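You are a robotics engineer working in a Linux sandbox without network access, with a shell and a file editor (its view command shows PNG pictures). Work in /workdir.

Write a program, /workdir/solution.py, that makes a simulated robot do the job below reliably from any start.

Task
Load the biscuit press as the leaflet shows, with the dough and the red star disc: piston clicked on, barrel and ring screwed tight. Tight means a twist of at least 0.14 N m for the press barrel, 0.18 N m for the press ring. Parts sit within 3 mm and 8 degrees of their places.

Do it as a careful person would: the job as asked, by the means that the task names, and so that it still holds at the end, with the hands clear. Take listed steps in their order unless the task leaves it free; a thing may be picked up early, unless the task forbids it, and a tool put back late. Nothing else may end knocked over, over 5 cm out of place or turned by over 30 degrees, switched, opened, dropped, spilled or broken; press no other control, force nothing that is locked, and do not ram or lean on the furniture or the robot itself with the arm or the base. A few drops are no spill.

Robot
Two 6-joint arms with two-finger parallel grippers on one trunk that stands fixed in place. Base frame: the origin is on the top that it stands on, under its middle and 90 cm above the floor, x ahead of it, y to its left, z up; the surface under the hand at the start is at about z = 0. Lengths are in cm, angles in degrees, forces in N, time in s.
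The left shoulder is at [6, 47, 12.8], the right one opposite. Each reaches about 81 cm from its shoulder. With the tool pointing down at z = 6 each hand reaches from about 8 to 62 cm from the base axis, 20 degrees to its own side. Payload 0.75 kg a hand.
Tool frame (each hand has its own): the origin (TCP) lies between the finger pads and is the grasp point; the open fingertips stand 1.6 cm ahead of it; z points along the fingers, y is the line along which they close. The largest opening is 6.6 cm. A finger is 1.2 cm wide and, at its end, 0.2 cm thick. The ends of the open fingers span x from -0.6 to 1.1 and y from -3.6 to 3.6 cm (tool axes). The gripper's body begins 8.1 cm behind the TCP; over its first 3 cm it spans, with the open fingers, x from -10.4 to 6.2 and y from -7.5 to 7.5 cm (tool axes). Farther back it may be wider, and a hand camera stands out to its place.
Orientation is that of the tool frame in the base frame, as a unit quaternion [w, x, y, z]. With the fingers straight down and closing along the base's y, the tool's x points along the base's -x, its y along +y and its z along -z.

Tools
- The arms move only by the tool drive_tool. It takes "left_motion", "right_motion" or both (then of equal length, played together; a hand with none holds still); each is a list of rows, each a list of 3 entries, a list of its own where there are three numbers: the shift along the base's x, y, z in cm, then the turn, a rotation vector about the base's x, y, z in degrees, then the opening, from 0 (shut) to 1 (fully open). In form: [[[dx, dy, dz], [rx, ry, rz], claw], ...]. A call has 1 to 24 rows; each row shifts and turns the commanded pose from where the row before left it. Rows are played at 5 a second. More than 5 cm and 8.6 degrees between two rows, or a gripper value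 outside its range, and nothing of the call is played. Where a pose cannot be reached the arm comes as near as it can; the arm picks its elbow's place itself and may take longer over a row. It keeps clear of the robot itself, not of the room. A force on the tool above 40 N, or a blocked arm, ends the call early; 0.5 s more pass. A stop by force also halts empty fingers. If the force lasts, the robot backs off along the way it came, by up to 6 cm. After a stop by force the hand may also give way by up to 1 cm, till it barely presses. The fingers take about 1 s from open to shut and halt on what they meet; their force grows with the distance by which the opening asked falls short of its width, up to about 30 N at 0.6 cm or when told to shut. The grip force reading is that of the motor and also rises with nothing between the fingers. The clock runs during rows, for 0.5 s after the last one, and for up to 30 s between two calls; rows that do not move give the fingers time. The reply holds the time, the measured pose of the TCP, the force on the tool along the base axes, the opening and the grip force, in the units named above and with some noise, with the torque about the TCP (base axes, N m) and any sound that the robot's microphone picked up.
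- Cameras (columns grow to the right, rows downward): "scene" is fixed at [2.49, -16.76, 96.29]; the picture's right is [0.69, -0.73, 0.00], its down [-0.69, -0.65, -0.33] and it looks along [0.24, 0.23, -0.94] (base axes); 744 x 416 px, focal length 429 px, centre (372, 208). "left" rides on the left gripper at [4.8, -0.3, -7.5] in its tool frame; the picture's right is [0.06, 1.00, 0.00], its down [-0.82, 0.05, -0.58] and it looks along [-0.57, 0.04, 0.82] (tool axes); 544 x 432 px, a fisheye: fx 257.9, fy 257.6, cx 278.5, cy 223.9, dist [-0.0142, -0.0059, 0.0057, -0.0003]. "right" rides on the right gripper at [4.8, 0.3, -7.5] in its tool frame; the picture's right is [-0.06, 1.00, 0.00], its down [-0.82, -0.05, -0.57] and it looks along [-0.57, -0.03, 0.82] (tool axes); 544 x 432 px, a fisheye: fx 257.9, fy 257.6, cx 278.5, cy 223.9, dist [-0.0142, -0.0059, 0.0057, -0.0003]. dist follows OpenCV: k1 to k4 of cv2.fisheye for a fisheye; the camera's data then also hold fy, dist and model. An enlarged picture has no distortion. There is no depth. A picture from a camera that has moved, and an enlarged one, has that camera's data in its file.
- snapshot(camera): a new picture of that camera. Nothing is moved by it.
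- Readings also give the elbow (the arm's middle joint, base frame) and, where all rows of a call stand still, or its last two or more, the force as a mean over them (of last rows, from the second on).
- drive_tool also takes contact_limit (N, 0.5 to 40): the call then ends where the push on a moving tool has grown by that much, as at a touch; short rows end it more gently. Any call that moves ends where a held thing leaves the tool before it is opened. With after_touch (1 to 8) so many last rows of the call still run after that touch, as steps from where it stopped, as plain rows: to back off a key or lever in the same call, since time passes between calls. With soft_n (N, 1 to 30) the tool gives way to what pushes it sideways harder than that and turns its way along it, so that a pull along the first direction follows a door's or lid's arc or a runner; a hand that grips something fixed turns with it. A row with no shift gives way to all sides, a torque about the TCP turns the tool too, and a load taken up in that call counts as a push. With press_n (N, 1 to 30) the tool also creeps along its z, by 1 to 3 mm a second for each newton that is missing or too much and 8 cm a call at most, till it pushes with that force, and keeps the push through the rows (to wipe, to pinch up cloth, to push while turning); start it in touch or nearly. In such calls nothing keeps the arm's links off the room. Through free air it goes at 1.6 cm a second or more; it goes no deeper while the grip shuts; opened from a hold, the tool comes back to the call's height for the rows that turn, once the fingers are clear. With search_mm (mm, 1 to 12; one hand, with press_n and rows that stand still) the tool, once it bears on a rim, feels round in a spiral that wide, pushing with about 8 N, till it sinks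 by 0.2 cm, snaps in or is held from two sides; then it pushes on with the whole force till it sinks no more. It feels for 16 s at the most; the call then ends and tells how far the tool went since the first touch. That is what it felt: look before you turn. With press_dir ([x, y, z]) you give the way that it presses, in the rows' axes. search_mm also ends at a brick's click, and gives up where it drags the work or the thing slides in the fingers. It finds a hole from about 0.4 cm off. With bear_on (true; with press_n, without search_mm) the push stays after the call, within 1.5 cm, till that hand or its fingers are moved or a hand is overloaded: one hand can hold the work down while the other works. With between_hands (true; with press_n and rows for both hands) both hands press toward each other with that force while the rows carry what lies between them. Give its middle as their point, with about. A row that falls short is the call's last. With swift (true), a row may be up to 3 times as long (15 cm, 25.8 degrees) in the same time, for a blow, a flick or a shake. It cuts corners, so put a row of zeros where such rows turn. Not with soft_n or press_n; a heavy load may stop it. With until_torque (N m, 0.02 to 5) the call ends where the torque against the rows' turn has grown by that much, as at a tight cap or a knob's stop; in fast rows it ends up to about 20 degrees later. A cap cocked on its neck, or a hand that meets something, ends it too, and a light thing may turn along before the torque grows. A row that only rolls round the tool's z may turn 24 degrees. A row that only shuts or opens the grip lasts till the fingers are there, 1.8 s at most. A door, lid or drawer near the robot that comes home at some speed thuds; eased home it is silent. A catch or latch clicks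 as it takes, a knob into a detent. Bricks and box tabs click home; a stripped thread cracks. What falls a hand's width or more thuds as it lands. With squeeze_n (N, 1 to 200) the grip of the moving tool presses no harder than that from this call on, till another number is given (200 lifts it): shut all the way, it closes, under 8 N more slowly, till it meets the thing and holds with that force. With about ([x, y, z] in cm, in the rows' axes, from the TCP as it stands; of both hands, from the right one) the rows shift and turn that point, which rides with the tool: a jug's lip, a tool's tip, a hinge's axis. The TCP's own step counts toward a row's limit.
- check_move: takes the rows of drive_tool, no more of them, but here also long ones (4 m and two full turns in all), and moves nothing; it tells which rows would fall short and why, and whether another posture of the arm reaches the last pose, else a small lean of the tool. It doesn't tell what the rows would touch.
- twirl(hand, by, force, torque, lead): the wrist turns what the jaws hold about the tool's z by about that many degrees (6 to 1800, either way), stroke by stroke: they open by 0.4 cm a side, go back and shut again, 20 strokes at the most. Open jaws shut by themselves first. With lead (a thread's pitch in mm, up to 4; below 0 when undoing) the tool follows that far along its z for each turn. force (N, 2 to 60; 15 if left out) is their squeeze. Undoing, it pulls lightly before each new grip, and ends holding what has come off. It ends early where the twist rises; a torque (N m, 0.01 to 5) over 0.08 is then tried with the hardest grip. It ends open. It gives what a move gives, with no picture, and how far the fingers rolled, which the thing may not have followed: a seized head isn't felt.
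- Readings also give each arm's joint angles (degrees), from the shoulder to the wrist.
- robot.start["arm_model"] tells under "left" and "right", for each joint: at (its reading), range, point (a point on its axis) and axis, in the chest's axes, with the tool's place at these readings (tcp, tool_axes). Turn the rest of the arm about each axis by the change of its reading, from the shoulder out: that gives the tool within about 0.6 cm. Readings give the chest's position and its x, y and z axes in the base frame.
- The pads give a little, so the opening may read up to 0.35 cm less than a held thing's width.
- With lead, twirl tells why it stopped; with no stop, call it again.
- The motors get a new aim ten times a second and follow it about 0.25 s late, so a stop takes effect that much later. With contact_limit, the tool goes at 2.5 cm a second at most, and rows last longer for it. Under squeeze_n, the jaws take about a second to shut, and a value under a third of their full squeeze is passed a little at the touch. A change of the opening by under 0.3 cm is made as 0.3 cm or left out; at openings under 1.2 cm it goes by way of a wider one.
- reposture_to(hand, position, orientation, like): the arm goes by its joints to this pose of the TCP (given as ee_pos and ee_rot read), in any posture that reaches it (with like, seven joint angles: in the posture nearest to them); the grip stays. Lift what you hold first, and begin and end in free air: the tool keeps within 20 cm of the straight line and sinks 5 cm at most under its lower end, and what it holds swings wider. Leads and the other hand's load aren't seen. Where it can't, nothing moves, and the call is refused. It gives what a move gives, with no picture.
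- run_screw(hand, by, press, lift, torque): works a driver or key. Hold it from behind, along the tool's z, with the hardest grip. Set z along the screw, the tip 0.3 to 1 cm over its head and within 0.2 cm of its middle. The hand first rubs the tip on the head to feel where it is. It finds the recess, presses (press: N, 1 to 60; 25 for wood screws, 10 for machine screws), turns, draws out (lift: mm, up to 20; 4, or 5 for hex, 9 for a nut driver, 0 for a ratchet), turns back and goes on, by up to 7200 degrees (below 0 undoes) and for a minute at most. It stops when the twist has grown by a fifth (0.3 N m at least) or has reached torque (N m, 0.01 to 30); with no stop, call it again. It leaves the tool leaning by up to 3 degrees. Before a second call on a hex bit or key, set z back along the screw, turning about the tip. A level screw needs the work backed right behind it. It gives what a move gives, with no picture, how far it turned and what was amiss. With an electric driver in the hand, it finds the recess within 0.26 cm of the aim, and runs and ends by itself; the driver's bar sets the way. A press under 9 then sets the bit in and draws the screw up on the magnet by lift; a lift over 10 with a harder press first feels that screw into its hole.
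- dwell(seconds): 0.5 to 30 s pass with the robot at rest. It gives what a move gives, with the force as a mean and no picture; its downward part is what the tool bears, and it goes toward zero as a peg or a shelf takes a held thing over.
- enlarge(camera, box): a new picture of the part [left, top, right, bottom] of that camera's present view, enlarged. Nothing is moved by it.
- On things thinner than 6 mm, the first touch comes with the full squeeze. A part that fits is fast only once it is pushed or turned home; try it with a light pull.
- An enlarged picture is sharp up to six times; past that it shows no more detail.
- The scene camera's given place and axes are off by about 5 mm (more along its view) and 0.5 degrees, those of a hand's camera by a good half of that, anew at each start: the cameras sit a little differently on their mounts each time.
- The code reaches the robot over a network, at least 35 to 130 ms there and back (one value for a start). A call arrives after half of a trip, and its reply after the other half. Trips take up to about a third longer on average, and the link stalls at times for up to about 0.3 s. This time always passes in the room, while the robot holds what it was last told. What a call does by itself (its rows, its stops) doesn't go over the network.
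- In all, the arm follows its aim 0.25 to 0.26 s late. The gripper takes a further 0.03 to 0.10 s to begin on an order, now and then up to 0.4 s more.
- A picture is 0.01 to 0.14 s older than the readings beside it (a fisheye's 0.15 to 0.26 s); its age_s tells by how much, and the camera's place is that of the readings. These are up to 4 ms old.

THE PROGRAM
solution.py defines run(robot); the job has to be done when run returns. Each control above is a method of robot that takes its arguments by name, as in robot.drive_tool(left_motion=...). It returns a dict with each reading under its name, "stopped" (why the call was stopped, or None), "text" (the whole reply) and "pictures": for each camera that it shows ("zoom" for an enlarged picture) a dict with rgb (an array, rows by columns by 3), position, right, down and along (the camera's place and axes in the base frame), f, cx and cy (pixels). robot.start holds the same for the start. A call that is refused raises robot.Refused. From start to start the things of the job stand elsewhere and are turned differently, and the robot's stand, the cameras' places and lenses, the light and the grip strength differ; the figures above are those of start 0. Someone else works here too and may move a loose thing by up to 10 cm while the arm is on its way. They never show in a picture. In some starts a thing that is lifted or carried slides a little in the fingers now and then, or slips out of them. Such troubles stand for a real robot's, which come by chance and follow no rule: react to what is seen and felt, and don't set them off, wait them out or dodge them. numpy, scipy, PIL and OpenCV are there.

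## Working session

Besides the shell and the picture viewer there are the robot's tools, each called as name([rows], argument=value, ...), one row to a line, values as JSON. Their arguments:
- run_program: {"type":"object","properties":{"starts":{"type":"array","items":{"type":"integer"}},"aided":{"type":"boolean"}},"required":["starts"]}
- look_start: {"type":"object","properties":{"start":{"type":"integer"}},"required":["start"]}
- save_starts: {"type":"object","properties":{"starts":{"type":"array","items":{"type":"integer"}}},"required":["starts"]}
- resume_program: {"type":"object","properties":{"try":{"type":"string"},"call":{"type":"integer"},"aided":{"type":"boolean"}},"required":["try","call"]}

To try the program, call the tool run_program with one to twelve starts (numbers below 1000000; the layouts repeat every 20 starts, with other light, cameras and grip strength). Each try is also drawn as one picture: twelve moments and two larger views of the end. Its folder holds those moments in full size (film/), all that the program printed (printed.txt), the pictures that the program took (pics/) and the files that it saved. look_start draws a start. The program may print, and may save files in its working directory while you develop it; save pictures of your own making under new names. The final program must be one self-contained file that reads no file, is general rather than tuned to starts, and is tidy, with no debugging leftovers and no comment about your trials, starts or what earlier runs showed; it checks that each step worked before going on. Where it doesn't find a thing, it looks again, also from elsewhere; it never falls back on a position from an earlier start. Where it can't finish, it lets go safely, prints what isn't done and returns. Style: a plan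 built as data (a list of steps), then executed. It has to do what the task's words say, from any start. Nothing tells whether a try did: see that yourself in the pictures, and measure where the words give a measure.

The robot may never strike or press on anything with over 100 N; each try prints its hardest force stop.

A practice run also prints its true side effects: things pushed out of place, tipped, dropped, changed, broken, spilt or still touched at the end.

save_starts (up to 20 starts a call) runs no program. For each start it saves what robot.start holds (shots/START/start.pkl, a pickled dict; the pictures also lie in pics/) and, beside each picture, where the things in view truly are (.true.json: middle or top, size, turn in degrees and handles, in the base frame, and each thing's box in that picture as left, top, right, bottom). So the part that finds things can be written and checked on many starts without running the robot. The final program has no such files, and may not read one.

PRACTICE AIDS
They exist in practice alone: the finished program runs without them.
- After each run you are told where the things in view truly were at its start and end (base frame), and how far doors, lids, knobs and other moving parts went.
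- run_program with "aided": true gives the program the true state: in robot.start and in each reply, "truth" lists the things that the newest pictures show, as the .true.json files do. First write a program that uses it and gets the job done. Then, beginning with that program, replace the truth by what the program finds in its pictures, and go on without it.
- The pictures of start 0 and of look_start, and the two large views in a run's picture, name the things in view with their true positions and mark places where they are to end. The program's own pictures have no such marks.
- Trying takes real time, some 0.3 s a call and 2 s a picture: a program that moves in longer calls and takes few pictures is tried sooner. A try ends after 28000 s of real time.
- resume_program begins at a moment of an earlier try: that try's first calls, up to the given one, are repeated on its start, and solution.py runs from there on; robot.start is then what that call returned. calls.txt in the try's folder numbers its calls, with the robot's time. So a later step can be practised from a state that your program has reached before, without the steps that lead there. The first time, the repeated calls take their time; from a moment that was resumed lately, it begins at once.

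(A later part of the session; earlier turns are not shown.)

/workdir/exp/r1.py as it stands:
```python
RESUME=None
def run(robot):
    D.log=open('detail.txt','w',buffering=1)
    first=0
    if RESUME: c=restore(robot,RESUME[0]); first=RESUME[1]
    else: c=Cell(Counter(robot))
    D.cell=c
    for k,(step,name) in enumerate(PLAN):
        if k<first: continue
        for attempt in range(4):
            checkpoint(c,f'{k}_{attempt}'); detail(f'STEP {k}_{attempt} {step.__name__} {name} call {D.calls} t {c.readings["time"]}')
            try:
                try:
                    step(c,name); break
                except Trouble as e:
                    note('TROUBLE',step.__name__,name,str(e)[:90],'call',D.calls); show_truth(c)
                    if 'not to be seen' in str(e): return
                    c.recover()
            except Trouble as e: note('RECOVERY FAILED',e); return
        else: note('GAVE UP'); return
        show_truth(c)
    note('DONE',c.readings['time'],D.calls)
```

View /tmp/m.png

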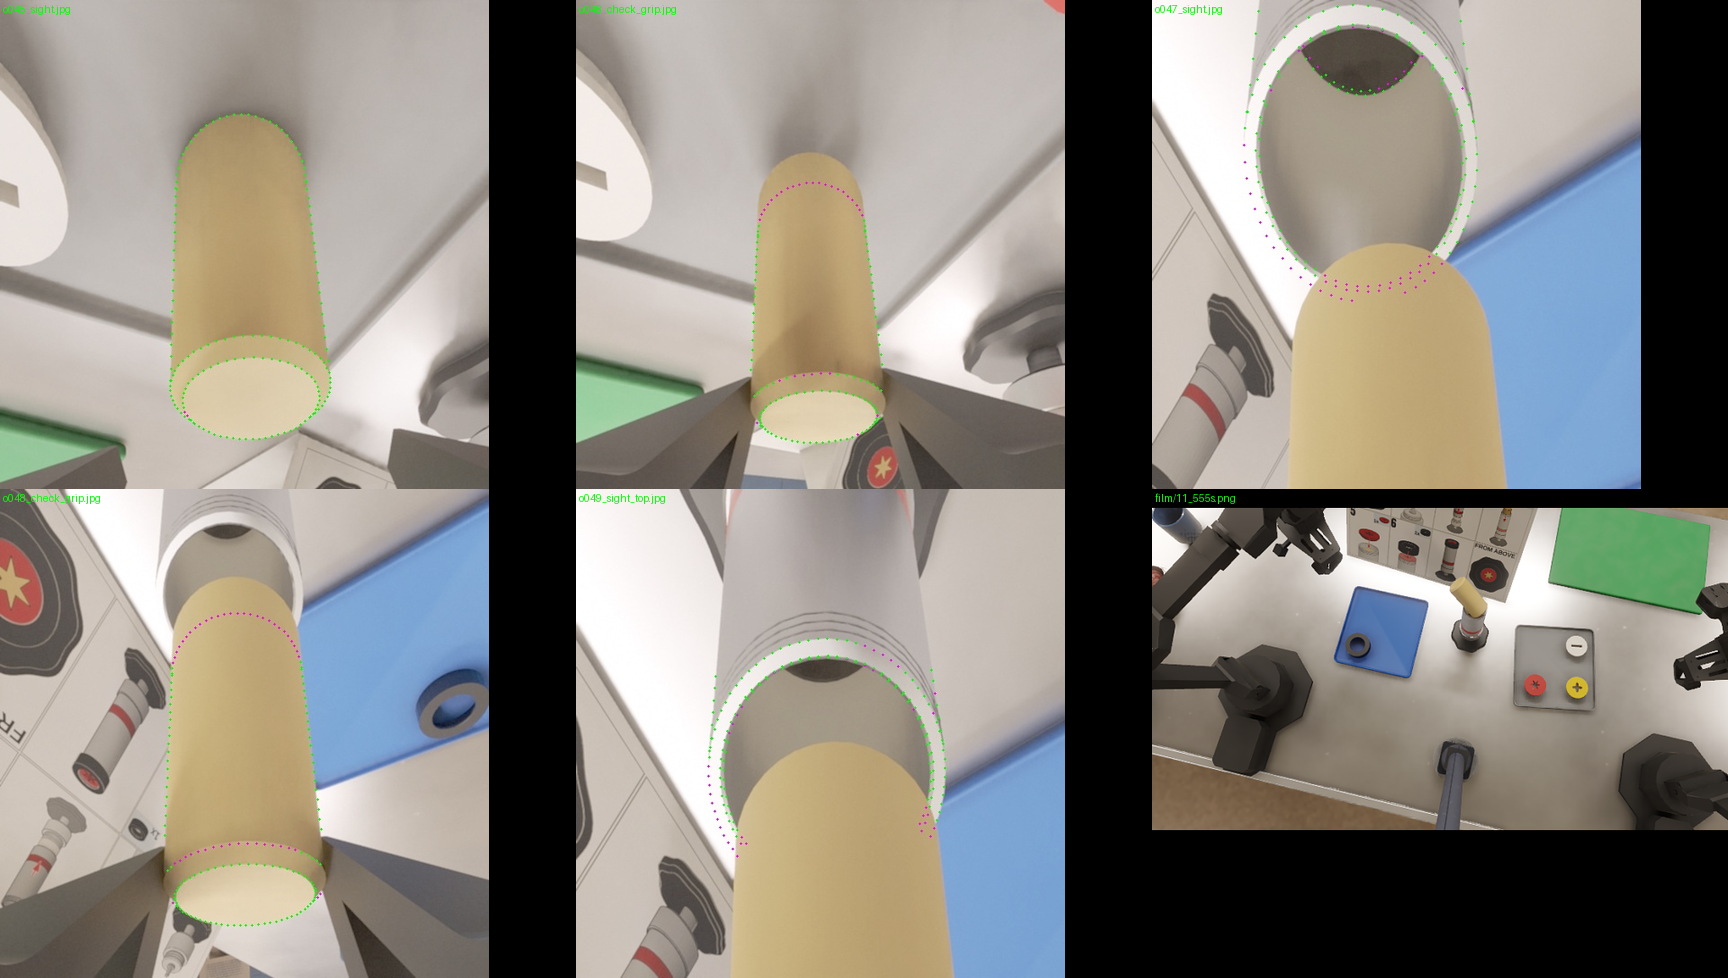

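```bash
cd /workdir && wc -l src/* exp/dbg.py exp/r1.py && cat src/a_geometry.py src/b_vision.py
```

```text
  241 src/a_geometry.py
  136 src/b_vision.py
   65 src/b_zdetect.py
  268 src/c_arm.py
  457 src/e_job.py
   89 exp/dbg.py
   22 exp/r1.py
 1278 total
from collections import namedtuple

import cv2
import numpy as np
from scipy.ndimage import gaussian_filter1d, maximum_filter
from scipy.spatial.transform import Rotation

# Lengths are in cm, angles in degrees, forces in N and twists in N m.

UP = np.array([0.0, 0.0, 1.0])
TOOL_DOWN = np.diag([-1.0, 1.0, -1.0])


class Trouble(Exception):
    """A step did not come out as it should."""


# ---------------------------------------------------------------- geometry

def unit(v):
    return v / np.maximum(np.linalg.norm(v, axis=-1, keepdims=True), 1e-12)


def length(v):
    return float(np.linalg.norm(v))


def turn(vector):
    return cv2.Rodrigues(np.radians(vector))[0]


def turn_vector(matrix):
    return Rotation.from_matrix(matrix).as_rotvec(degrees=True)


def swing(a, b):
    """The shortest turn that takes direction a to direction b, as a vector."""
    normal = np.cross(a, b)
    return unit(normal) * np.degrees(np.arctan2(length(normal), a @ b))


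def wrap(angle):
    return (angle + 180.0) % 360.0 - 180.0


def heading(v):
    return float(np.degrees(np.arctan2(v[1], v[0])))


def circle(radius, z, count):
    a = np.arange(count) * 2 * np.pi / count
    return np.c_[radius * np.cos(a), radius * np.sin(a), np.full(count, z)]


class Pose:
    """A position p and a rotation matrix R."""

    def __init__(self, p, R=None):
        self.p = np.array(p, float)
        self.R = np.eye(3) if R is None else R

    @property
    def axis(self):
        return self.R[:, 2]

    def __mul__(self, other):
        return Pose(self.p + self.R @ other.p, self.R @ other.R)

    def inverse(self):
        return Pose(-self.R.T @ self.p, self.R.T)

    def outward(self, points):
        return self.p + points @ self.R.T

    def inward(self, points):
        return (points - self.p) @ self.R

    def at(self, height):
        return self.p + height * self.axis

    def shifted(self, shift):
        return Pose(self.p + shift, self.R)

    def raised(self, height):
        return Pose(self.p + height * UP, self.R)

    def turned(self, vector, pivot):
        R = turn(vector)
        return Pose(pivot + R @ (self.p - pivot), R @ self.R)

    def twist_to(self, other):
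        return np.r_[other.p - self.p, turn_vector(other.R @ self.R.T)]


def tilt_of(pose):
    return length(swing(pose.axis, UP))


def hand_rotation(yaw, lean=0.0):
    """Fingers down, turned by yaw; lean tips the hand's body towards its camera's side."""
    return turn(yaw * UP) @ TOOL_DOWN @ turn([0.0, -lean, 0.0])


# ------------------------------------------------------------------ shapes

class Round:
    """A turned part, with z along its axis from its foot.

    solids: (inner radius, outer radius, z from, z to); rings: sharp edges (radius, z);
    walls: cylinders (radius, z from, z to) whose silhouettes show.
    """

    def __init__(self, solids, rings, walls):
        self.solids, self.rings, self.walls = solids, rings, walls
        self.height = max(s[3] for s in solids)
        self.radius = max(s[1] for s in solids)
        self.middle = float(np.mean([z for _, z in rings]))
        self.corners = np.vstack([circle(r, z, 12) for r, z in rings])

    def under(self, other, z):
        """This part with another one set on it at height z."""
        return Round(self.solids + [(a, b, lo + z, hi + z) for a, b, lo, hi in other.solids],
                     self.rings + [(r, h + z) for r, h in other.rings],
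                     self.walls + [(r, lo + z, hi + z) for r, lo, hi in other.walls])

    def top(self, depth):
        """The same part, with only the edges down to that depth."""
        z = self.height - depth
        return Round(self.solids, [(r, h) for r, h in self.rings if h > z],
                     [(r, max(lo, z), hi) for r, lo, hi in self.walls if hi > z])

    def distance(self, points):
        """How near the points (in the part's frame) come to it."""
        r, z = np.hypot(points[:, 0], points[:, 1]), points[:, 2]
        return min(np.maximum(r - outer, np.maximum(lo - z, z - hi)).min() for _, outer, lo, hi in self.solids)

    def outline(self, eye, spacing):
        """Points on the edges that may show from eye, and the edges' directions there."""
        distance, bearing = np.hypot(eye[0], eye[1]), np.arctan2(eye[1], eye[0])
        points, tangents = [], []
        for r, z in self.rings:
            n = int(np.clip(2 * np.pi * r / spacing, 10, 140))
            a = bearing + (np.arange(n) + 0.5) * 2 * np.pi / n
            points.append(np.c_[r * np.cos(a), r * np.sin(a), np.full(n, z)])
            tangents.append(np.c_[-np.sin(a), np.cos(a), np.zeros(n)])
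        for r, lo, hi in self.walls:
            if distance > 1.05 * r:
                n = int(np.clip((hi - lo) * distance / length(eye - lo * UP) / spacing, 1, 60))
                z = lo + (np.arange(n) + 0.5) * (hi - lo) / n
                for a in bearing + np.array([1, -1]) * np.arccos(r / distance):
                    points.append(np.c_[np.full(n, r * np.cos(a)), np.full(n, r * np.sin(a)), z])
                    tangents.append(np.tile(UP, (n, 1)))
        points, tangents = np.vstack(points), np.vstack(tangents)
        shown = ~self.hides(points, eye)
        return points[shown], tangents[shown]

    def hides(self, points, eye, margin=-0.012):
        """Which points the part hides from eye (all in the part's frame)."""
        d = eye - points
        dz = np.where(np.abs(d[:, 2]) < 1e-6, 1e-6, d[:, 2])
        a = (d[:, :2] ** 2).sum(1) + 1e-12
        b = (points[:, :2] * d[:, :2]).sum(1)
        c = (points[:, :2] ** 2).sum(1)
        hidden = np.zeros(len(points), bool)
        for inner, outer, z0, z1 in self.solids:
            t0, t1 = (z0 - margin - points[:, 2]) / dz, (z1 + margin - points[:, 2]) / dz
            lo, hi = np.maximum(np.minimum(t0, t1), 0), np.minimum(np.maximum(t0, t1), 1)
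            nearest, first, last = (a * t * t + 2 * b * t + c for t in (np.clip(-b / a, lo, hi), lo, hi))
            through = np.maximum(first, last) > ((inner - margin) ** 2 if inner else -1)
            hidden |= (lo < hi) & (nearest < (outer + margin) ** 2) & through
        return hidden


class Fingers:
    """The two wedge-shaped fingers at an opening, in the tool frame."""

    TIP, NEAR, FAR, THICK = 1.59, 0.83, -0.17, 0.16
    NEAR_SLOPE, FAR_SLOPE, OUTER_SLOPE, INNER_SLOPE = 0.19, 0.36, 0.46, 0.10
    middle = TIP

    def __init__(self, opening):
        self.half = opening / 2 - 0.01
        self.corners = np.array([[x, side * (self.half + y), z] for side in (1, -1)
                                 for x, y, z in ((self.NEAR, 0, self.TIP), (1.4, 1.2, -1.4), (-1.2, 0.3, -1.4))])

    def outline(self, eye, spacing):
        points, tangents = [], []
        for side in (1, -1):
            edges = [((self.NEAR, self.half + self.THICK), (self.NEAR_SLOPE, self.OUTER_SLOPE, -1), 3.0),
                     ((self.FAR, self.half), (-self.FAR_SLOPE, self.INNER_SLOPE, -1), 3.0),
                     ((self.FAR, self.half), (1, 0, 0), self.NEAR - self.FAR - 0.1)]
            for corner, way, span in edges:
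                mirror = np.array([1, side, 1])
                s = np.arange(0.1, span, spacing)[:, None]
                points.append((np.r_[corner, self.TIP] + s * np.array(way)) * mirror)
                tangents.append(np.tile(unit(np.array(way) * mirror), (len(s), 1)))
        return np.vstack(points), np.vstack(tangents)

    def hides(self, points, eye, margin=0.05):
        hidden = np.zeros(len(points), bool)
        for side in (1, -1):
            normals = np.array([[0, 0, 1], [0, 0, -1], [1, 0, self.NEAR_SLOPE], [-1, 0, self.FAR_SLOPE],
                                [0, side, self.OUTER_SLOPE], [0, -side, -self.INNER_SLOPE]])
            limits = np.array([0, self.TIP + 6.5, self.NEAR, -self.FAR, self.half + self.THICK, -self.half])
            room = limits + margin - (points - self.TIP * UP) @ normals.T
            rate = (eye - points) @ normals.T
            t = room / np.where(np.abs(rate) < 1e-9, 1e-9, rate)
            hidden |= np.where(rate < 0, t, 0).max(1).clip(0) < np.where(rate >= 0, t, 1).min(1).clip(None, 1)
        return hidden


def hand_points():
    """Points that fill the open hand, in the tool frame."""
    boxes = [(-2.5, 2.5, 7.5, -9.3, -6.5), (2.5, 6.3, 1.5, -9.3, -6.3), (-11, -3, 2.5, -13, -8.1), (-4, 4, 4, -22, -9)]
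    boxes += [(-0.6 - 0.36 * d, 1.1 + 0.2 * d, 3.5 + 0.46 * d, 1.6 - d, 1.6 - d) for d in range(8)]
    spans = [[np.linspace(a, b, int((b - a) / 1.6 + 1.99)) for a, b in ((x0, x1), (-y, y), (z0, z1))]
             for x0, x1, y, z0, z1 in boxes]
    return np.vstack([np.stack(np.meshgrid(*span), -1).reshape(-1, 3) for span in spans])


HAND = hand_points()
MAST = Round([(0, 5.0, 0, 4), (0, 2.5, 0, 90)], [(2.5, 90)], [])
SHAPES = {
    "head": Round([(0, 4.3, 0, 1.4), (0, 0.9, 1.4, 3.7), (0, 2.7, 3.7, 5.9), (0, 2.6, 5.8, 6.0),
                   (0, 2.14, 5.9, 7.05), (0, 1.99, 7.0, 7.2), (0, 0.8, 7.1, 7.38), (0, 0.4, 7.3, 8.6),
                   (0, 0.3, 8.5, 8.7)],
                  [(2.7, 3.7), (2.7, 5.9), (2.6, 6.01), (2.14, 7.05), (1.985, 7.21), (0.8, 7.39),
                   (0.4, 8.6), (0.3, 8.7)],
                  [(2.695, 3.7, 5.9), (2.14, 6.1, 7.05), (0.4, 7.4, 8.6)]),
    "piston": Round([(0, 2.1, 0, 1.65), (0, 1.95, 1.6, 1.8)],
                    [(2.1, 0.01), (2.1, 1.65), (1.95, 1.8)], [(2.1, 0, 1.65)]),
    "barrel": Round([(2.2, 2.5, 0, 11.9), (2.26, 2.5, 11.8, 12)],
                    [(2.5, 0), (2.5, 2.0), (2.5, 3.4), (2.5, 12), (2.2, 11.9), (2.26, 12)], [(2.5, 0, 12)]),
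    "dough": Round([(0, 2.0, 0.3, 7.5), (0, 1.7, 0, 7.8)],
                   [(2.0, 0.3), (2.0, 7.5), (1.7, 7.8)], [(2.0, 0.3, 7.5)]),
    "disc": Round([(0, 2.48, 0.6, 1.0), (0, 2.1, 0, 0.7)], [(2.48, 1.0), (2.48, 0.6)], [(2.48, 0.6, 1.0)]),
    "ring": Round([(2.55, 2.9, 0, 1.8), (1.8, 2.9, 1.4, 1.8)],
                  [(2.9, 0.02), (2.9, 1.8), (1.805, 1.8), (1.805, 1.4)], [(2.9, 0, 1.8)]),
}


# ------------------------------------------------------------------ vision

class Camera:
    """A lens (pinhole or fisheye) at a pose."""

    def __init__(self, picture, pose=None):
        u, _, v = np.linalg.svd(np.column_stack([picture["right"], picture["down"], picture["along"]]))
        self.pose = pose or Pose(picture["position"], u @ v)
        self.f = np.array([picture["f"], picture.get("fy", picture["f"])])
        self.centre = np.array([picture["cx"], picture["cy"]]) - 0.5
        self.dist = picture["dist"] if picture.get("model") == "fisheye" else None
        self.rgb = picture["rgb"]
        self.size = np.array(self.rgb.shape[1::-1])
        self.tones = np.sqrt(self.rgb * np.float32(255))

    def pixels(self, points):
        q = self.pose.inward(points)
        if self.dist is None:
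            return q[..., :2] / np.maximum(q[..., 2:], 1e-3) * self.f + self.centre
        r = np.maximum(np.hypot(q[..., 0], q[..., 1]), 1e-9)
        angle = np.arctan2(r, q[..., 2])
        bent = angle * np.polyval(np.r_[self.dist[::-1], 1.0], angle ** 2)
        return q[..., :2] * (bent / r)[..., None] * self.f + self.centre

    def inside(self, pixels, border=3):
        ok = ((pixels > border) & (pixels < self.size - 1 - border)).all(-1)
        if self.dist is not None:
            ok &= np.linalg.norm(pixels - self.centre, axis=-1) < 1.03 * self.f[0]
        return ok

    def sample(self, image, pixels):
        x, y = (np.float32(pixels[..., k]) for k in (0, 1))
        return cv2.remap(image, x, y, cv2.INTER_LINEAR, borderMode=cv2.BORDER_REPLICATE)


Fit = namedtuple("Fit", "pose match seen covariance")


def shown_edges(camera, shape, pose, blockers, gap):
    """Edge points of a shape that show in the picture, their pixels and the edge normals there."""
    eye = camera.pose.p
    spacing = gap * length(pose.at(shape.middle) - eye) / camera.f[0]
    points, tangents = shape.outline(pose.inward(eye), spacing)
    points, tangents = pose.outward(points), tangents @ pose.R.T
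    shown = camera.inside(camera.pixels(points))
    for other, place in blockers:
        shown &= ~other.hides(place.inward(points), place.inward(eye), 0.04)
    pixels = camera.pixels(points[shown])
    along = unit(camera.pixels(points[shown] + 1e-3 * tangents[shown]) - pixels)
    return points[shown], pixels, along[:, ::-1] * [1, -1], float(shown.mean())


def edge_peaks(camera, pixels, normals, reach):
    """The colour steps across each edge point: their offsets in pixels and their weights."""
    s = np.arange(-reach - 3, reach + 3.01, 0.5)
    along = normals[:, ::-1] * [-1, 1]
    profile = sum(camera.sample(camera.tones, (pixels + k * along)[:, None] + s[:, None] * normals[:, None])
                  for k in (-1.5, 0, 1.5)) / 3
    slope = 2 * np.linalg.norm(gaussian_filter1d(profile, 1.6, axis=1, order=1), axis=2)
    before, here, after = slope[:, :-2], slope[:, 1:-1], slope[:, 2:]
    strength = np.where((here > before) & (here >= after) & (np.abs(s[1:-1]) < reach), here, 0)
    offset = s[1:-1] + 0.25 * (before - after) / np.minimum(before - 2 * here + after, -1e-6)
    best = np.argsort(-strength, axis=1)[:, :6]
    strength = np.take_along_axis(strength, best, 1)
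    return np.where(strength > 0, np.take_along_axis(offset, best, 1), 0), strength ** 2 / (strength ** 2 + 25)


def fit_edges(camera, shape, guess, spread, blockers=(), widths=(8, 5, 3, 1.5, 1, 1)):
    """Moves a shape from its guessed pose till its edges lie on the picture's.

    spread: how far it may be off in its three shifts and three turns.
    """
    stiffness = np.diag(np.asarray(spread, float) ** -2)
    pose, total = guess, np.zeros(6)
    for width in widths:
        points, pixels, normals, seen = shown_edges(camera, shape, pose, blockers, max(5, width))
        if len(points) < 12:
            return Fit(guess, 0.0, 0.0, np.linalg.inv(stiffness))
        pivot = pose.at(shape.middle)
        moves = list(np.eye(3)) + [np.radians(np.cross(e, points - pivot)) for e in np.eye(3)]
        rates = np.stack([((camera.pixels(points + 1e-3 * m) - pixels) * normals).sum(1) * 1e3 for m in moves], 1)
        offsets, weights = edge_peaks(camera, pixels, normals, int(2.5 * width + 2))
        step = np.zeros(6)
        for _ in range(8):
            errors = offsets - (rates @ step)[:, None]
            votes = weights * np.exp(-0.5 * (errors / width) ** 2)
            support = votes.sum(1)
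            trust = support / (support + 0.3) / (2 * width) ** 2
            information = rates.T @ (rates * trust[:, None]) + stiffness
            pull = rates.T @ (trust * (votes * errors).sum(1) / (support + 1e-9))
            step += np.linalg.solve(information, pull - stiffness @ (total + step))
        total += step
        pose = pose.turned(step[3:], pivot).shifted(step[:3])
    return Fit(pose, float(votes.max(1).mean()), seen, np.linalg.inv(information))


def edge_tensor(tones):
    gy, gx = np.gradient(cv2.GaussianBlur(tones, (0, 0), 0.8), axis=(0, 1))
    return np.stack([(gx * gx).sum(2), (gx * gy).sum(2), (gy * gy).sum(2)], -1)


def edge_agreement(tensor, normals):
    """Near 1 where the picture has a clear edge across these normals, near 0 elsewhere."""
    nx, ny = normals[..., 0], normals[..., 1]
    across = tensor[..., 0] * nx * nx + 2 * tensor[..., 1] * nx * ny + tensor[..., 2] * ny * ny
    return (across / (tensor[..., 0] + tensor[..., 2] + 16)) ** 2


def likely_shifts(camera, shape, guess, blockers, reach, count):
    """Shifts across the view, within reach, at which the shape's edges meet many of the picture's."""
    scale = length(guess.at(shape.middle) - camera.pose.p) / camera.f[0]
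    coarse = max(1.0, 0.1 / scale)
    _, pixels, normals, _ = shown_edges(camera, shape, guess, blockers, 2 * coarse)
    if len(pixels) < 12:
        return [np.zeros(3)]
    tensor = edge_tensor(cv2.resize(camera.tones, None, fx=1 / coarse, fy=1 / coarse, interpolation=cv2.INTER_AREA))
    n = int(reach / scale / coarse) + 1
    tensor = np.pad(tensor, ((n + 1, n + 1), (n + 1, n + 1), (0, 0)))
    score = sum(edge_agreement(tensor[v:v + 2 * n + 1, u:u + 2 * n + 1], normal)
                for (u, v), normal in zip(np.round((pixels + 0.5) / coarse + 0.5).astype(int), normals))
    score = cv2.GaussianBlur(score, (0, 0), 0.8)
    rows, columns = np.nonzero(score == maximum_filter(score, 5))
    order = np.argsort(-score[rows, columns])[:count]
    anchor = guess.at(shape.middle)
    rates = np.stack([(camera.pixels(anchor + 1e-3 * e) - camera.pixels(anchor)) * 1e3 for e in np.eye(3)], 1)
    return [np.linalg.pinv(rates) @ (np.array([columns[k] - n, rows[k] - n]) * coarse) for k in order]


def find_shape(camera, shape, guess, reach, spread, blockers=()):
    """The best fit of a shape within reach of a guessed pose."""
    starts = [np.zeros(3)] + likely_shifts(camera, shape, guess, blockers, reach, 2)
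    fits = [fit_edges(camera, shape, guess.shifted(s), spread, blockers, widths)
            for s in starts for widths in ((12, 8, 5, 3, 1.5, 1, 1), (4, 3, 2, 1, 1))]
    return max(fits, key=lambda f: f.match * min(1.0, 0.7 + f.seen))
```

```bash
cd /workdir && cat src/b_zdetect.py src/c_arm.py
```

```text
# Colours by their lowest and highest brightness, green and blue; all against the table's grey and the last two
# against red.
COLOURS = {
    "red": ([0.6, 0.0, 0.0], [9.0, 0.62, 0.62]),
    "tan": ([0.6, 0.75, 0.48], [9.0, 1.02, 0.89]),
    "pale": ([0.85, 0.88, 0.88], [9.0, 1.2, 1.35]),
    "dark": ([0.0, 0.0, 0.0], [0.82, 9.0, 9.0]),
}
# Where each part shows its colours: (colour, radius, z).
PAINTS = {
    "head": [("dark", 3.6, 1.4), ("pale", 1.4, 7.2)],
    "piston": [("pale", 0.3, 1.8), ("pale", 1.4, 1.8)],
    "barrel": [("dark", 1.2, 12.0), ("pale", 2.38, 12.0)],
    "dough": [("tan", 1.0, 7.8), ("tan", 2.0, 6.0)],
    "disc": [("red", 2.0, 1.0)],
    "ring": [("dark", 2.35, 1.8)],
}


class Survey:
    """A wide picture of the table, made ready for seeking parts in it."""

    AREA = np.array([[x, y, 0.0] for x in range(6, 50, 4) for y in range(-44, 45, 4)])
    STEPS = np.array([[x, y, 0.0] for x in np.arange(-2, 2, 0.2) for y in np.arange(-2, 2, 0.2)])

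    def __init__(self, camera, blockers):
        self.camera, self.blockers = camera, blockers
        rgb = np.float32(camera.rgb)
        pixels = camera.pixels(self.AREA)
        table = camera.sample(rgb, pixels[camera.inside(pixels)][None])[0]
        level = table.max(1)
        rgb /= np.median(table[(np.ptp(table, axis=1) < 0.3 * level) & (level > 0.4 * np.percentile(level, 80))], 0)
        features = np.dstack([rgb.max(2), rgb[..., 1:] / (rgb[..., :1] + 1e-3)])
        self.colours = {name: np.float32(((features >= low) & (features <= high)).all(2))
                        for name, (low, high) in COLOURS.items()}
        self.tensor = edge_tensor(camera.tones)

    def painted(self, shape, paints, pose, shifts):
        """How well the part's colours show, at each of these shifts from a pose."""
        score = np.ones(len(shifts))
        for colour, radius, z in paints:
            points = circle(radius, z, 16)
            points = pose.outward(points[~shape.hides(points, pose.inward(self.camera.pose.p))])
            if len(points):
                pixels = self.camera.pixels(points + shifts[:, None])
                score *= np.minimum(1.0, 0.1 + 1.3 * self.camera.sample(self.colours[colour], pixels).mean(1))
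        return score

    def candidates(self, shape, paints, floor):
        """Poses at which the picture may show a part upright, with their scores, the likeliest first."""
        top, peaks = shape.top(5.1), []
        for middle in self.AREA + floor * UP:
            points, _, normals, seen = shown_edges(self.camera, top, Pose(middle), self.blockers, 4)
            if seen > 0.5:
                pixels = self.camera.pixels(points + self.STEPS[:, None])
                score = edge_agreement(self.camera.sample(self.tensor, pixels), normals).mean(1)
                score *= self.painted(shape, paints, Pose(middle), self.STEPS)
                peaks.append((score.max(), Pose(middle + self.STEPS[score.argmax()])))
        found = []
        for _, guess in sorted(peaks, key=lambda peak: -peak[0])[:5]:
            fit = fit_edges(self.camera, shape, guess, [0.5, 0.5, 0.3, 3, 3, 1], self.blockers, (3, 2, 1, 1))
            found.append((fit.match * self.painted(shape, paints, fit.pose, np.zeros((1, 3)))[0], fit.pose))
        return sorted(found, key=lambda candidate: -candidate[0])


# ----------------------------------------------------------- the estimates

class Estimates:
    """A Kalman filter for what is off in each arm and its camera, and for where the parts stand."""

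    def __init__(self):
        self.values, self.covariance, self.slots = np.zeros(0), np.zeros((0, 0)), {}

    def __getitem__(self, name):
        return self.values[self.slots[name]]

    def reset(self, name, values, spread):
        if name not in self.slots:
            self.slots[name] = len(self.values) + np.arange(len(values))
            self.values = np.r_[self.values, values]
            self.covariance = np.pad(self.covariance, (0, len(values)))
        slot = self.slots[name]
        self.values[slot] = values
        self.covariance[slot, :] = self.covariance[:, slot] = 0
        self.loosen(name, spread)

    def loosen(self, name, spread):
        slot = self.slots[name]
        self.covariance[slot, slot] += np.square(spread)

    def update(self, misfit, noise, gate=np.inf):
        """Makes misfit() small. Beyond the gate nothing changes; tells if the measurement was taken."""
        before = self.values.copy()
        for attempt in range(3):
            now = misfit()
            rates = np.zeros((len(now), len(before)))
            for k in range(len(before)):
                self.values[k] += 1e-4
                rates[:, k] = (misfit() - now) * 1e4
                self.values[k] -= 1e-4
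            expected = rates @ self.covariance @ rates.T + noise
            if attempt == 0 and now @ np.linalg.solve(expected, now) > gate ** 2:
                return False
            gain = np.linalg.solve(expected, rates @ self.covariance).T
            self.values = before - gain @ (now - rates @ (self.values - before))
        self.covariance = self.covariance - gain @ expected @ gain.T
        return True


# ------------------------------------------------------------------ an arm

class Arm:
    """One arm with its gripper and camera. Poses are true ones, as far as the estimates tell."""

    JOINTS = [0, 1, 3, 4, 5, 6]
    WIDEST = 6.6
    REACH = 59.0  # from the shoulder to the wrist
    TOUCH = 8.0   # a bearing that the joints' friction alone does not give

    def __init__(self, cell, side):
        self.cell, self.side, self.estimates = cell, side, cell.estimates
        model = cell.robot.start["arm_model"][side]
        chest = np.array(cell.robot.start["chest position"])
        self.zero = np.array(model["at"])[self.JOINTS]
        self.ranges = np.array(model["range"])[self.JOINTS]
        self.points = np.array(model["point"])[self.JOINTS] + chest
        self.axes = unit(np.array(model["axis"])[self.JOINTS])
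        self.home = self.read_pose()
        self.shoulder, self.wrist = self.points[1], self.home.inward(self.points[4])
        self.sense = np.sign(self.axes[5] @ self.home.axis)
        self.lens = cell.robot.start["pictures"][side]
        self.mount = self.home.inverse() * Camera(self.lens).pose
        self.estimates.reset(side + " joints", np.zeros(6), [1.0, 0.7, 0.7, 2.0, 2.0, 2.5])
        self.estimates.reset(side + " base", np.zeros(3), [0.4, 0.4, 0.4])
        self.estimates.reset(side + " mount", np.zeros(6), [0.3, 0.3, 0.4, 0.25, 0.25, 0.25])
        self.looked_from = self.joints()
        self.claw = 1.0
        self.held, self.grasp = None, None

    # readings

    def reading(self, name):
        return self.cell.readings[f"{self.side}_{name}"]

    def read_pose(self):
        w, x, y, z = self.reading("ee_rot")
        return Pose(self.reading("ee_pos"), Rotation.from_quat([x, y, z, w]).as_matrix())

    def joints(self):
        return np.array(self.reading("joint angles"))[self.JOINTS]

    def opening(self):
        return self.reading("grip_width")

    def roll(self):
        """The last joint's angle; it grows clockwise as seen from behind the hand."""
        return self.sense * self.joints()[5]

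    def bearing(self):
        """How hard the tool bears down. The shoulder's torque tells that with the least friction in it."""
        points, axes, tool = self.chain(self.joints())
        torque = np.cross(axes[1], points[4] - points[1]) @ self.reading("ft_force")
        return float(torque / (np.cross(axes[1], tool.p - points[1]) @ UP))

    def twist(self):
        """How hard the tool twists clockwise, with the last joint's friction in it."""
        return float(-self.read_pose().axis @ self.reading("torque"))

    # kinematics

    def chain(self, joints):
        """The joints' points and axes, and the tool's pose, at these readings."""
        link, points, axes = Pose(np.zeros(3)), [], []
        for point, axis, angle in zip(self.points, self.axes, joints - self.zero):
            points.append(link.outward(point))
            axes.append(link.R @ axis)
            link = link.turned(axes[-1] * angle, points[-1])
        return np.array(points), np.array(axes), link * self.home

    def stretch(self, pose):
        return length(pose.outward(self.wrist) - self.shoulder)

    def facing(self, point):
        """The yaw at which the hand's camera faces the shoulder from this point."""
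        return heading(point - self.shoulder)

    def posture(self, goal):
        """The joint angles for a pose, or None where it is out of easy reach."""
        if self.stretch(goal) > self.REACH:
            return None
        joints = self.zero.copy()
        for _ in range(20):
            points, axes, tool = self.chain(joints)
            error = np.r_[goal.p - tool.p, swing(tool.axis, goal.axis)]
            if length(error) < 0.2:
                joints[5] = wrap(joints[5] + self.sense * turn_vector(tool.R.T @ goal.R)[2])
                room = np.minimum(joints - self.ranges[:, 0], self.ranges[:, 1] - joints)
                return joints if room.min() > 3 and joints[4] > 20 else None
            rates = np.c_[np.radians(np.cross(axes, tool.p - points)), axes - np.outer(axes @ tool.axis, tool.axis)]
            step = np.linalg.lstsq(rates[:5].T, error, rcond=None)[0]
            joints[:5] += step * min(1.0, 20 / np.abs(step).max())
        return None

    def corrected(self, read, chain):
        for point, axis, error in list(zip(chain[0], chain[1], self.estimates[self.side + " joints"]))[::-1]:
            read = read.turned(axis * error, point)
        return read.shifted(self.estimates[self.side + " base"])

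    def pose(self):
        return self.corrected(self.read_pose(), self.chain(self.joints()))

    def true_mount(self):
        error = self.estimates[self.side + " mount"]
        return Pose(self.mount.p + error[:3], turn(error[3:]) @ self.mount.R)

    # looking

    def photograph(self, points=None, margin=0.0):
        """A picture, enlarged round the points if given, and a function for the tool's pose in it."""
        if points is None:
            picture = self.cell.robot.snapshot(camera=self.side)["pictures"][self.side]
        else:
            lens = Camera(self.lens, self.pose() * self.true_mount())
            pixels = np.clip(lens.pixels(points), 0, lens.size)
            half = np.ptp(pixels, axis=0).max() / 2 + margin * lens.f[0] / length(points.mean(0) - lens.pose.p)
            half = np.clip(half, 46, 150)
            middle = np.clip((pixels.min(0) + pixels.max(0)) / 2, half, lens.size - half)
            box = [float(v) for v in np.r_[middle - half, middle + half]]
            picture = self.cell.robot.enlarge(camera=self.side, box=box)["pictures"]["zoom"]
        camera = Camera(picture)
        read, chain = camera.pose * self.mount.inverse(), self.chain(self.joints())
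        travel = np.abs(self.joints() - self.looked_from)
        self.estimates.loosen(self.side + " joints", 0.01 + 0.003 * np.minimum(travel, 40))
        self.looked_from = self.joints()
        camera.pose = self.corrected(read, chain) * self.true_mount()
        return camera, lambda: self.corrected(read, chain)

    def calibrate_mount(self):
        """Finds how the camera sits on the hand from where the open fingers show; tells if that worked."""
        fingers = Fingers(self.opening())
        camera, tool = self.photograph(self.pose().outward(fingers.corners), 0.2)
        fit = find_shape(camera, fingers, tool(), 0.8, [0.4, 0.4, 0.5, 0.25, 0.25, 0.25])
        seen = camera.pose.inverse() * fit.pose
        tips = np.array([[0.3, y, Fingers.TIP] for y in (-3.3, 3.3)])
        return fit.match > 0.7 and self.estimates.update(
            lambda: ((self.true_mount() * seen).outward(tips) - tips).ravel(), 0.025 ** 2 * np.eye(6), gate=6)

    # moving

    def play(self, twists, **options):
        """Shifts and turns the tool, a row for each twist. Tells whether a torque limit stopped it."""
        askew = turn(swing(self.pose().axis, self.read_pose().axis))
        rows = [[twist[:3].tolist(), (askew @ twist[3:]).tolist(), self.claw] for twist in twists]
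        for first in range(0, len(rows), 24):
            stopped = self.cell.drive(**{self.side + "_motion": rows[first:first + 24]}, **options)
            if stopped and "until_torque" in options and "torque" in stopped:
                return True
            if stopped:
                raise Trouble(stopped)
        return False

    def path(self, start, goal, roll, speed=2.5):
        """Eased poses from start to goal, and the last joint's angle at the end, which stays in its range."""
        tip = swing(start.axis, goal.axis)
        spin = turn_vector((turn(tip) @ start.R).T @ goal.R)[2]
        final = roll + spin + wrap(self.facing(goal.p) - self.facing(start.p))
        spin += wrap(final) - final
        shift = goal.p - start.p
        count = int(np.ceil(max(length(shift) / speed, (length(tip) + abs(spin)) / 5.2, 1e-6)))
        share = np.linspace(0, 1, count + 1)
        share = share * share * (3 - 2 * share)
        return [Pose(start.p + s * shift, turn(s * tip) @ start.R @ turn(s * spin * UP)) for s in share], wrap(final)

    def move(self, *goals, speed=2.5):
        """Goes through poses in straight lines, to within a few millimetres."""
        poses, roll = [self.pose()], self.roll()
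        for goal in goals:
            more, roll = self.path(poses[-1], goal, roll, speed)
            poses += more[1:]
        self.play([a.twist_to(b) for a, b in zip(poses, poses[1:])] + [np.zeros(6)])

    def step(self, goal, pace=2.0, **options):
        twist = self.pose().twist_to(goal)
        count = int(np.ceil(max(length(twist[:3]) / 0.4, length(twist[3:]) / pace, 1)))
        return self.play([twist / count] * count, **options)

    def descend(self, goal, point=UP, within=0.1, stride=3.0):
        """Comes straight down to a pose in steps, each of which mends what is off to the side.

        The joints' friction then acts one way only. point: the place on the tool that has to be true.
        Ends at a touch. Tells how much higher than the goal the tool is.
        """
        tries = 5
        for _ in range(60):
            pose = self.pose()
            off = pose.outward(point) - goal.outward(point)
            true = length(off[:2]) < within and length(swing(pose.axis, goal.axis)) < 12 * within
            tries -= off[2] < 0.1
            if (off[2] < 0.1 and true) or tries < 0 or self.bearing() > self.TOUCH:
                break
            down = np.clip(off[2], 0, np.clip(off[2] / 2, 0.3, stride))
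            self.step(goal.raised(max(off[2], -0.3) - down))
        return off[2]

    def rise(self, height):
        """Goes straight up in steps, each of which mends what is off to the side."""
        goal = self.pose().raised(height)
        for _ in range(30):
            rest = goal.p[2] - self.pose().p[2]
            if rest < 0.15:
                break
            self.step(goal.raised(-max(rest - 0.5, 0)))

    def bear(self, spot, force, angle=0.0, **options):
        """One step with the hand upright over a spot: nearer to bearing with a force, and round by an angle."""
        pose = self.pose()
        z = pose.p[2] + np.clip((self.bearing() - force) / 16, -0.3, 0.4) - PITCH * angle / 360
        rotation = hand_rotation(heading(-pose.R[:, 0]) - angle)
        return self.step(Pose([spot[0], spot[1], z], rotation), pace=8.2, **options)

    def ease_off(self):
        """Takes the push off what the tool bears on."""
        pose = self.pose()
        for count in range(12):
            if self.bearing() < (2 if count else 5.5):
                break
            self.step(pose.raised(self.pose().p[2] - pose.p[2] + min(0.4, 0.1 + self.bearing() / 20)))

    def set_opening(self, opening, squeeze=200):
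        self.claw = float(np.clip(opening / self.WIDEST, 0, 1))
        self.play([np.zeros(6)] * 3, squeeze_n=squeeze)
```

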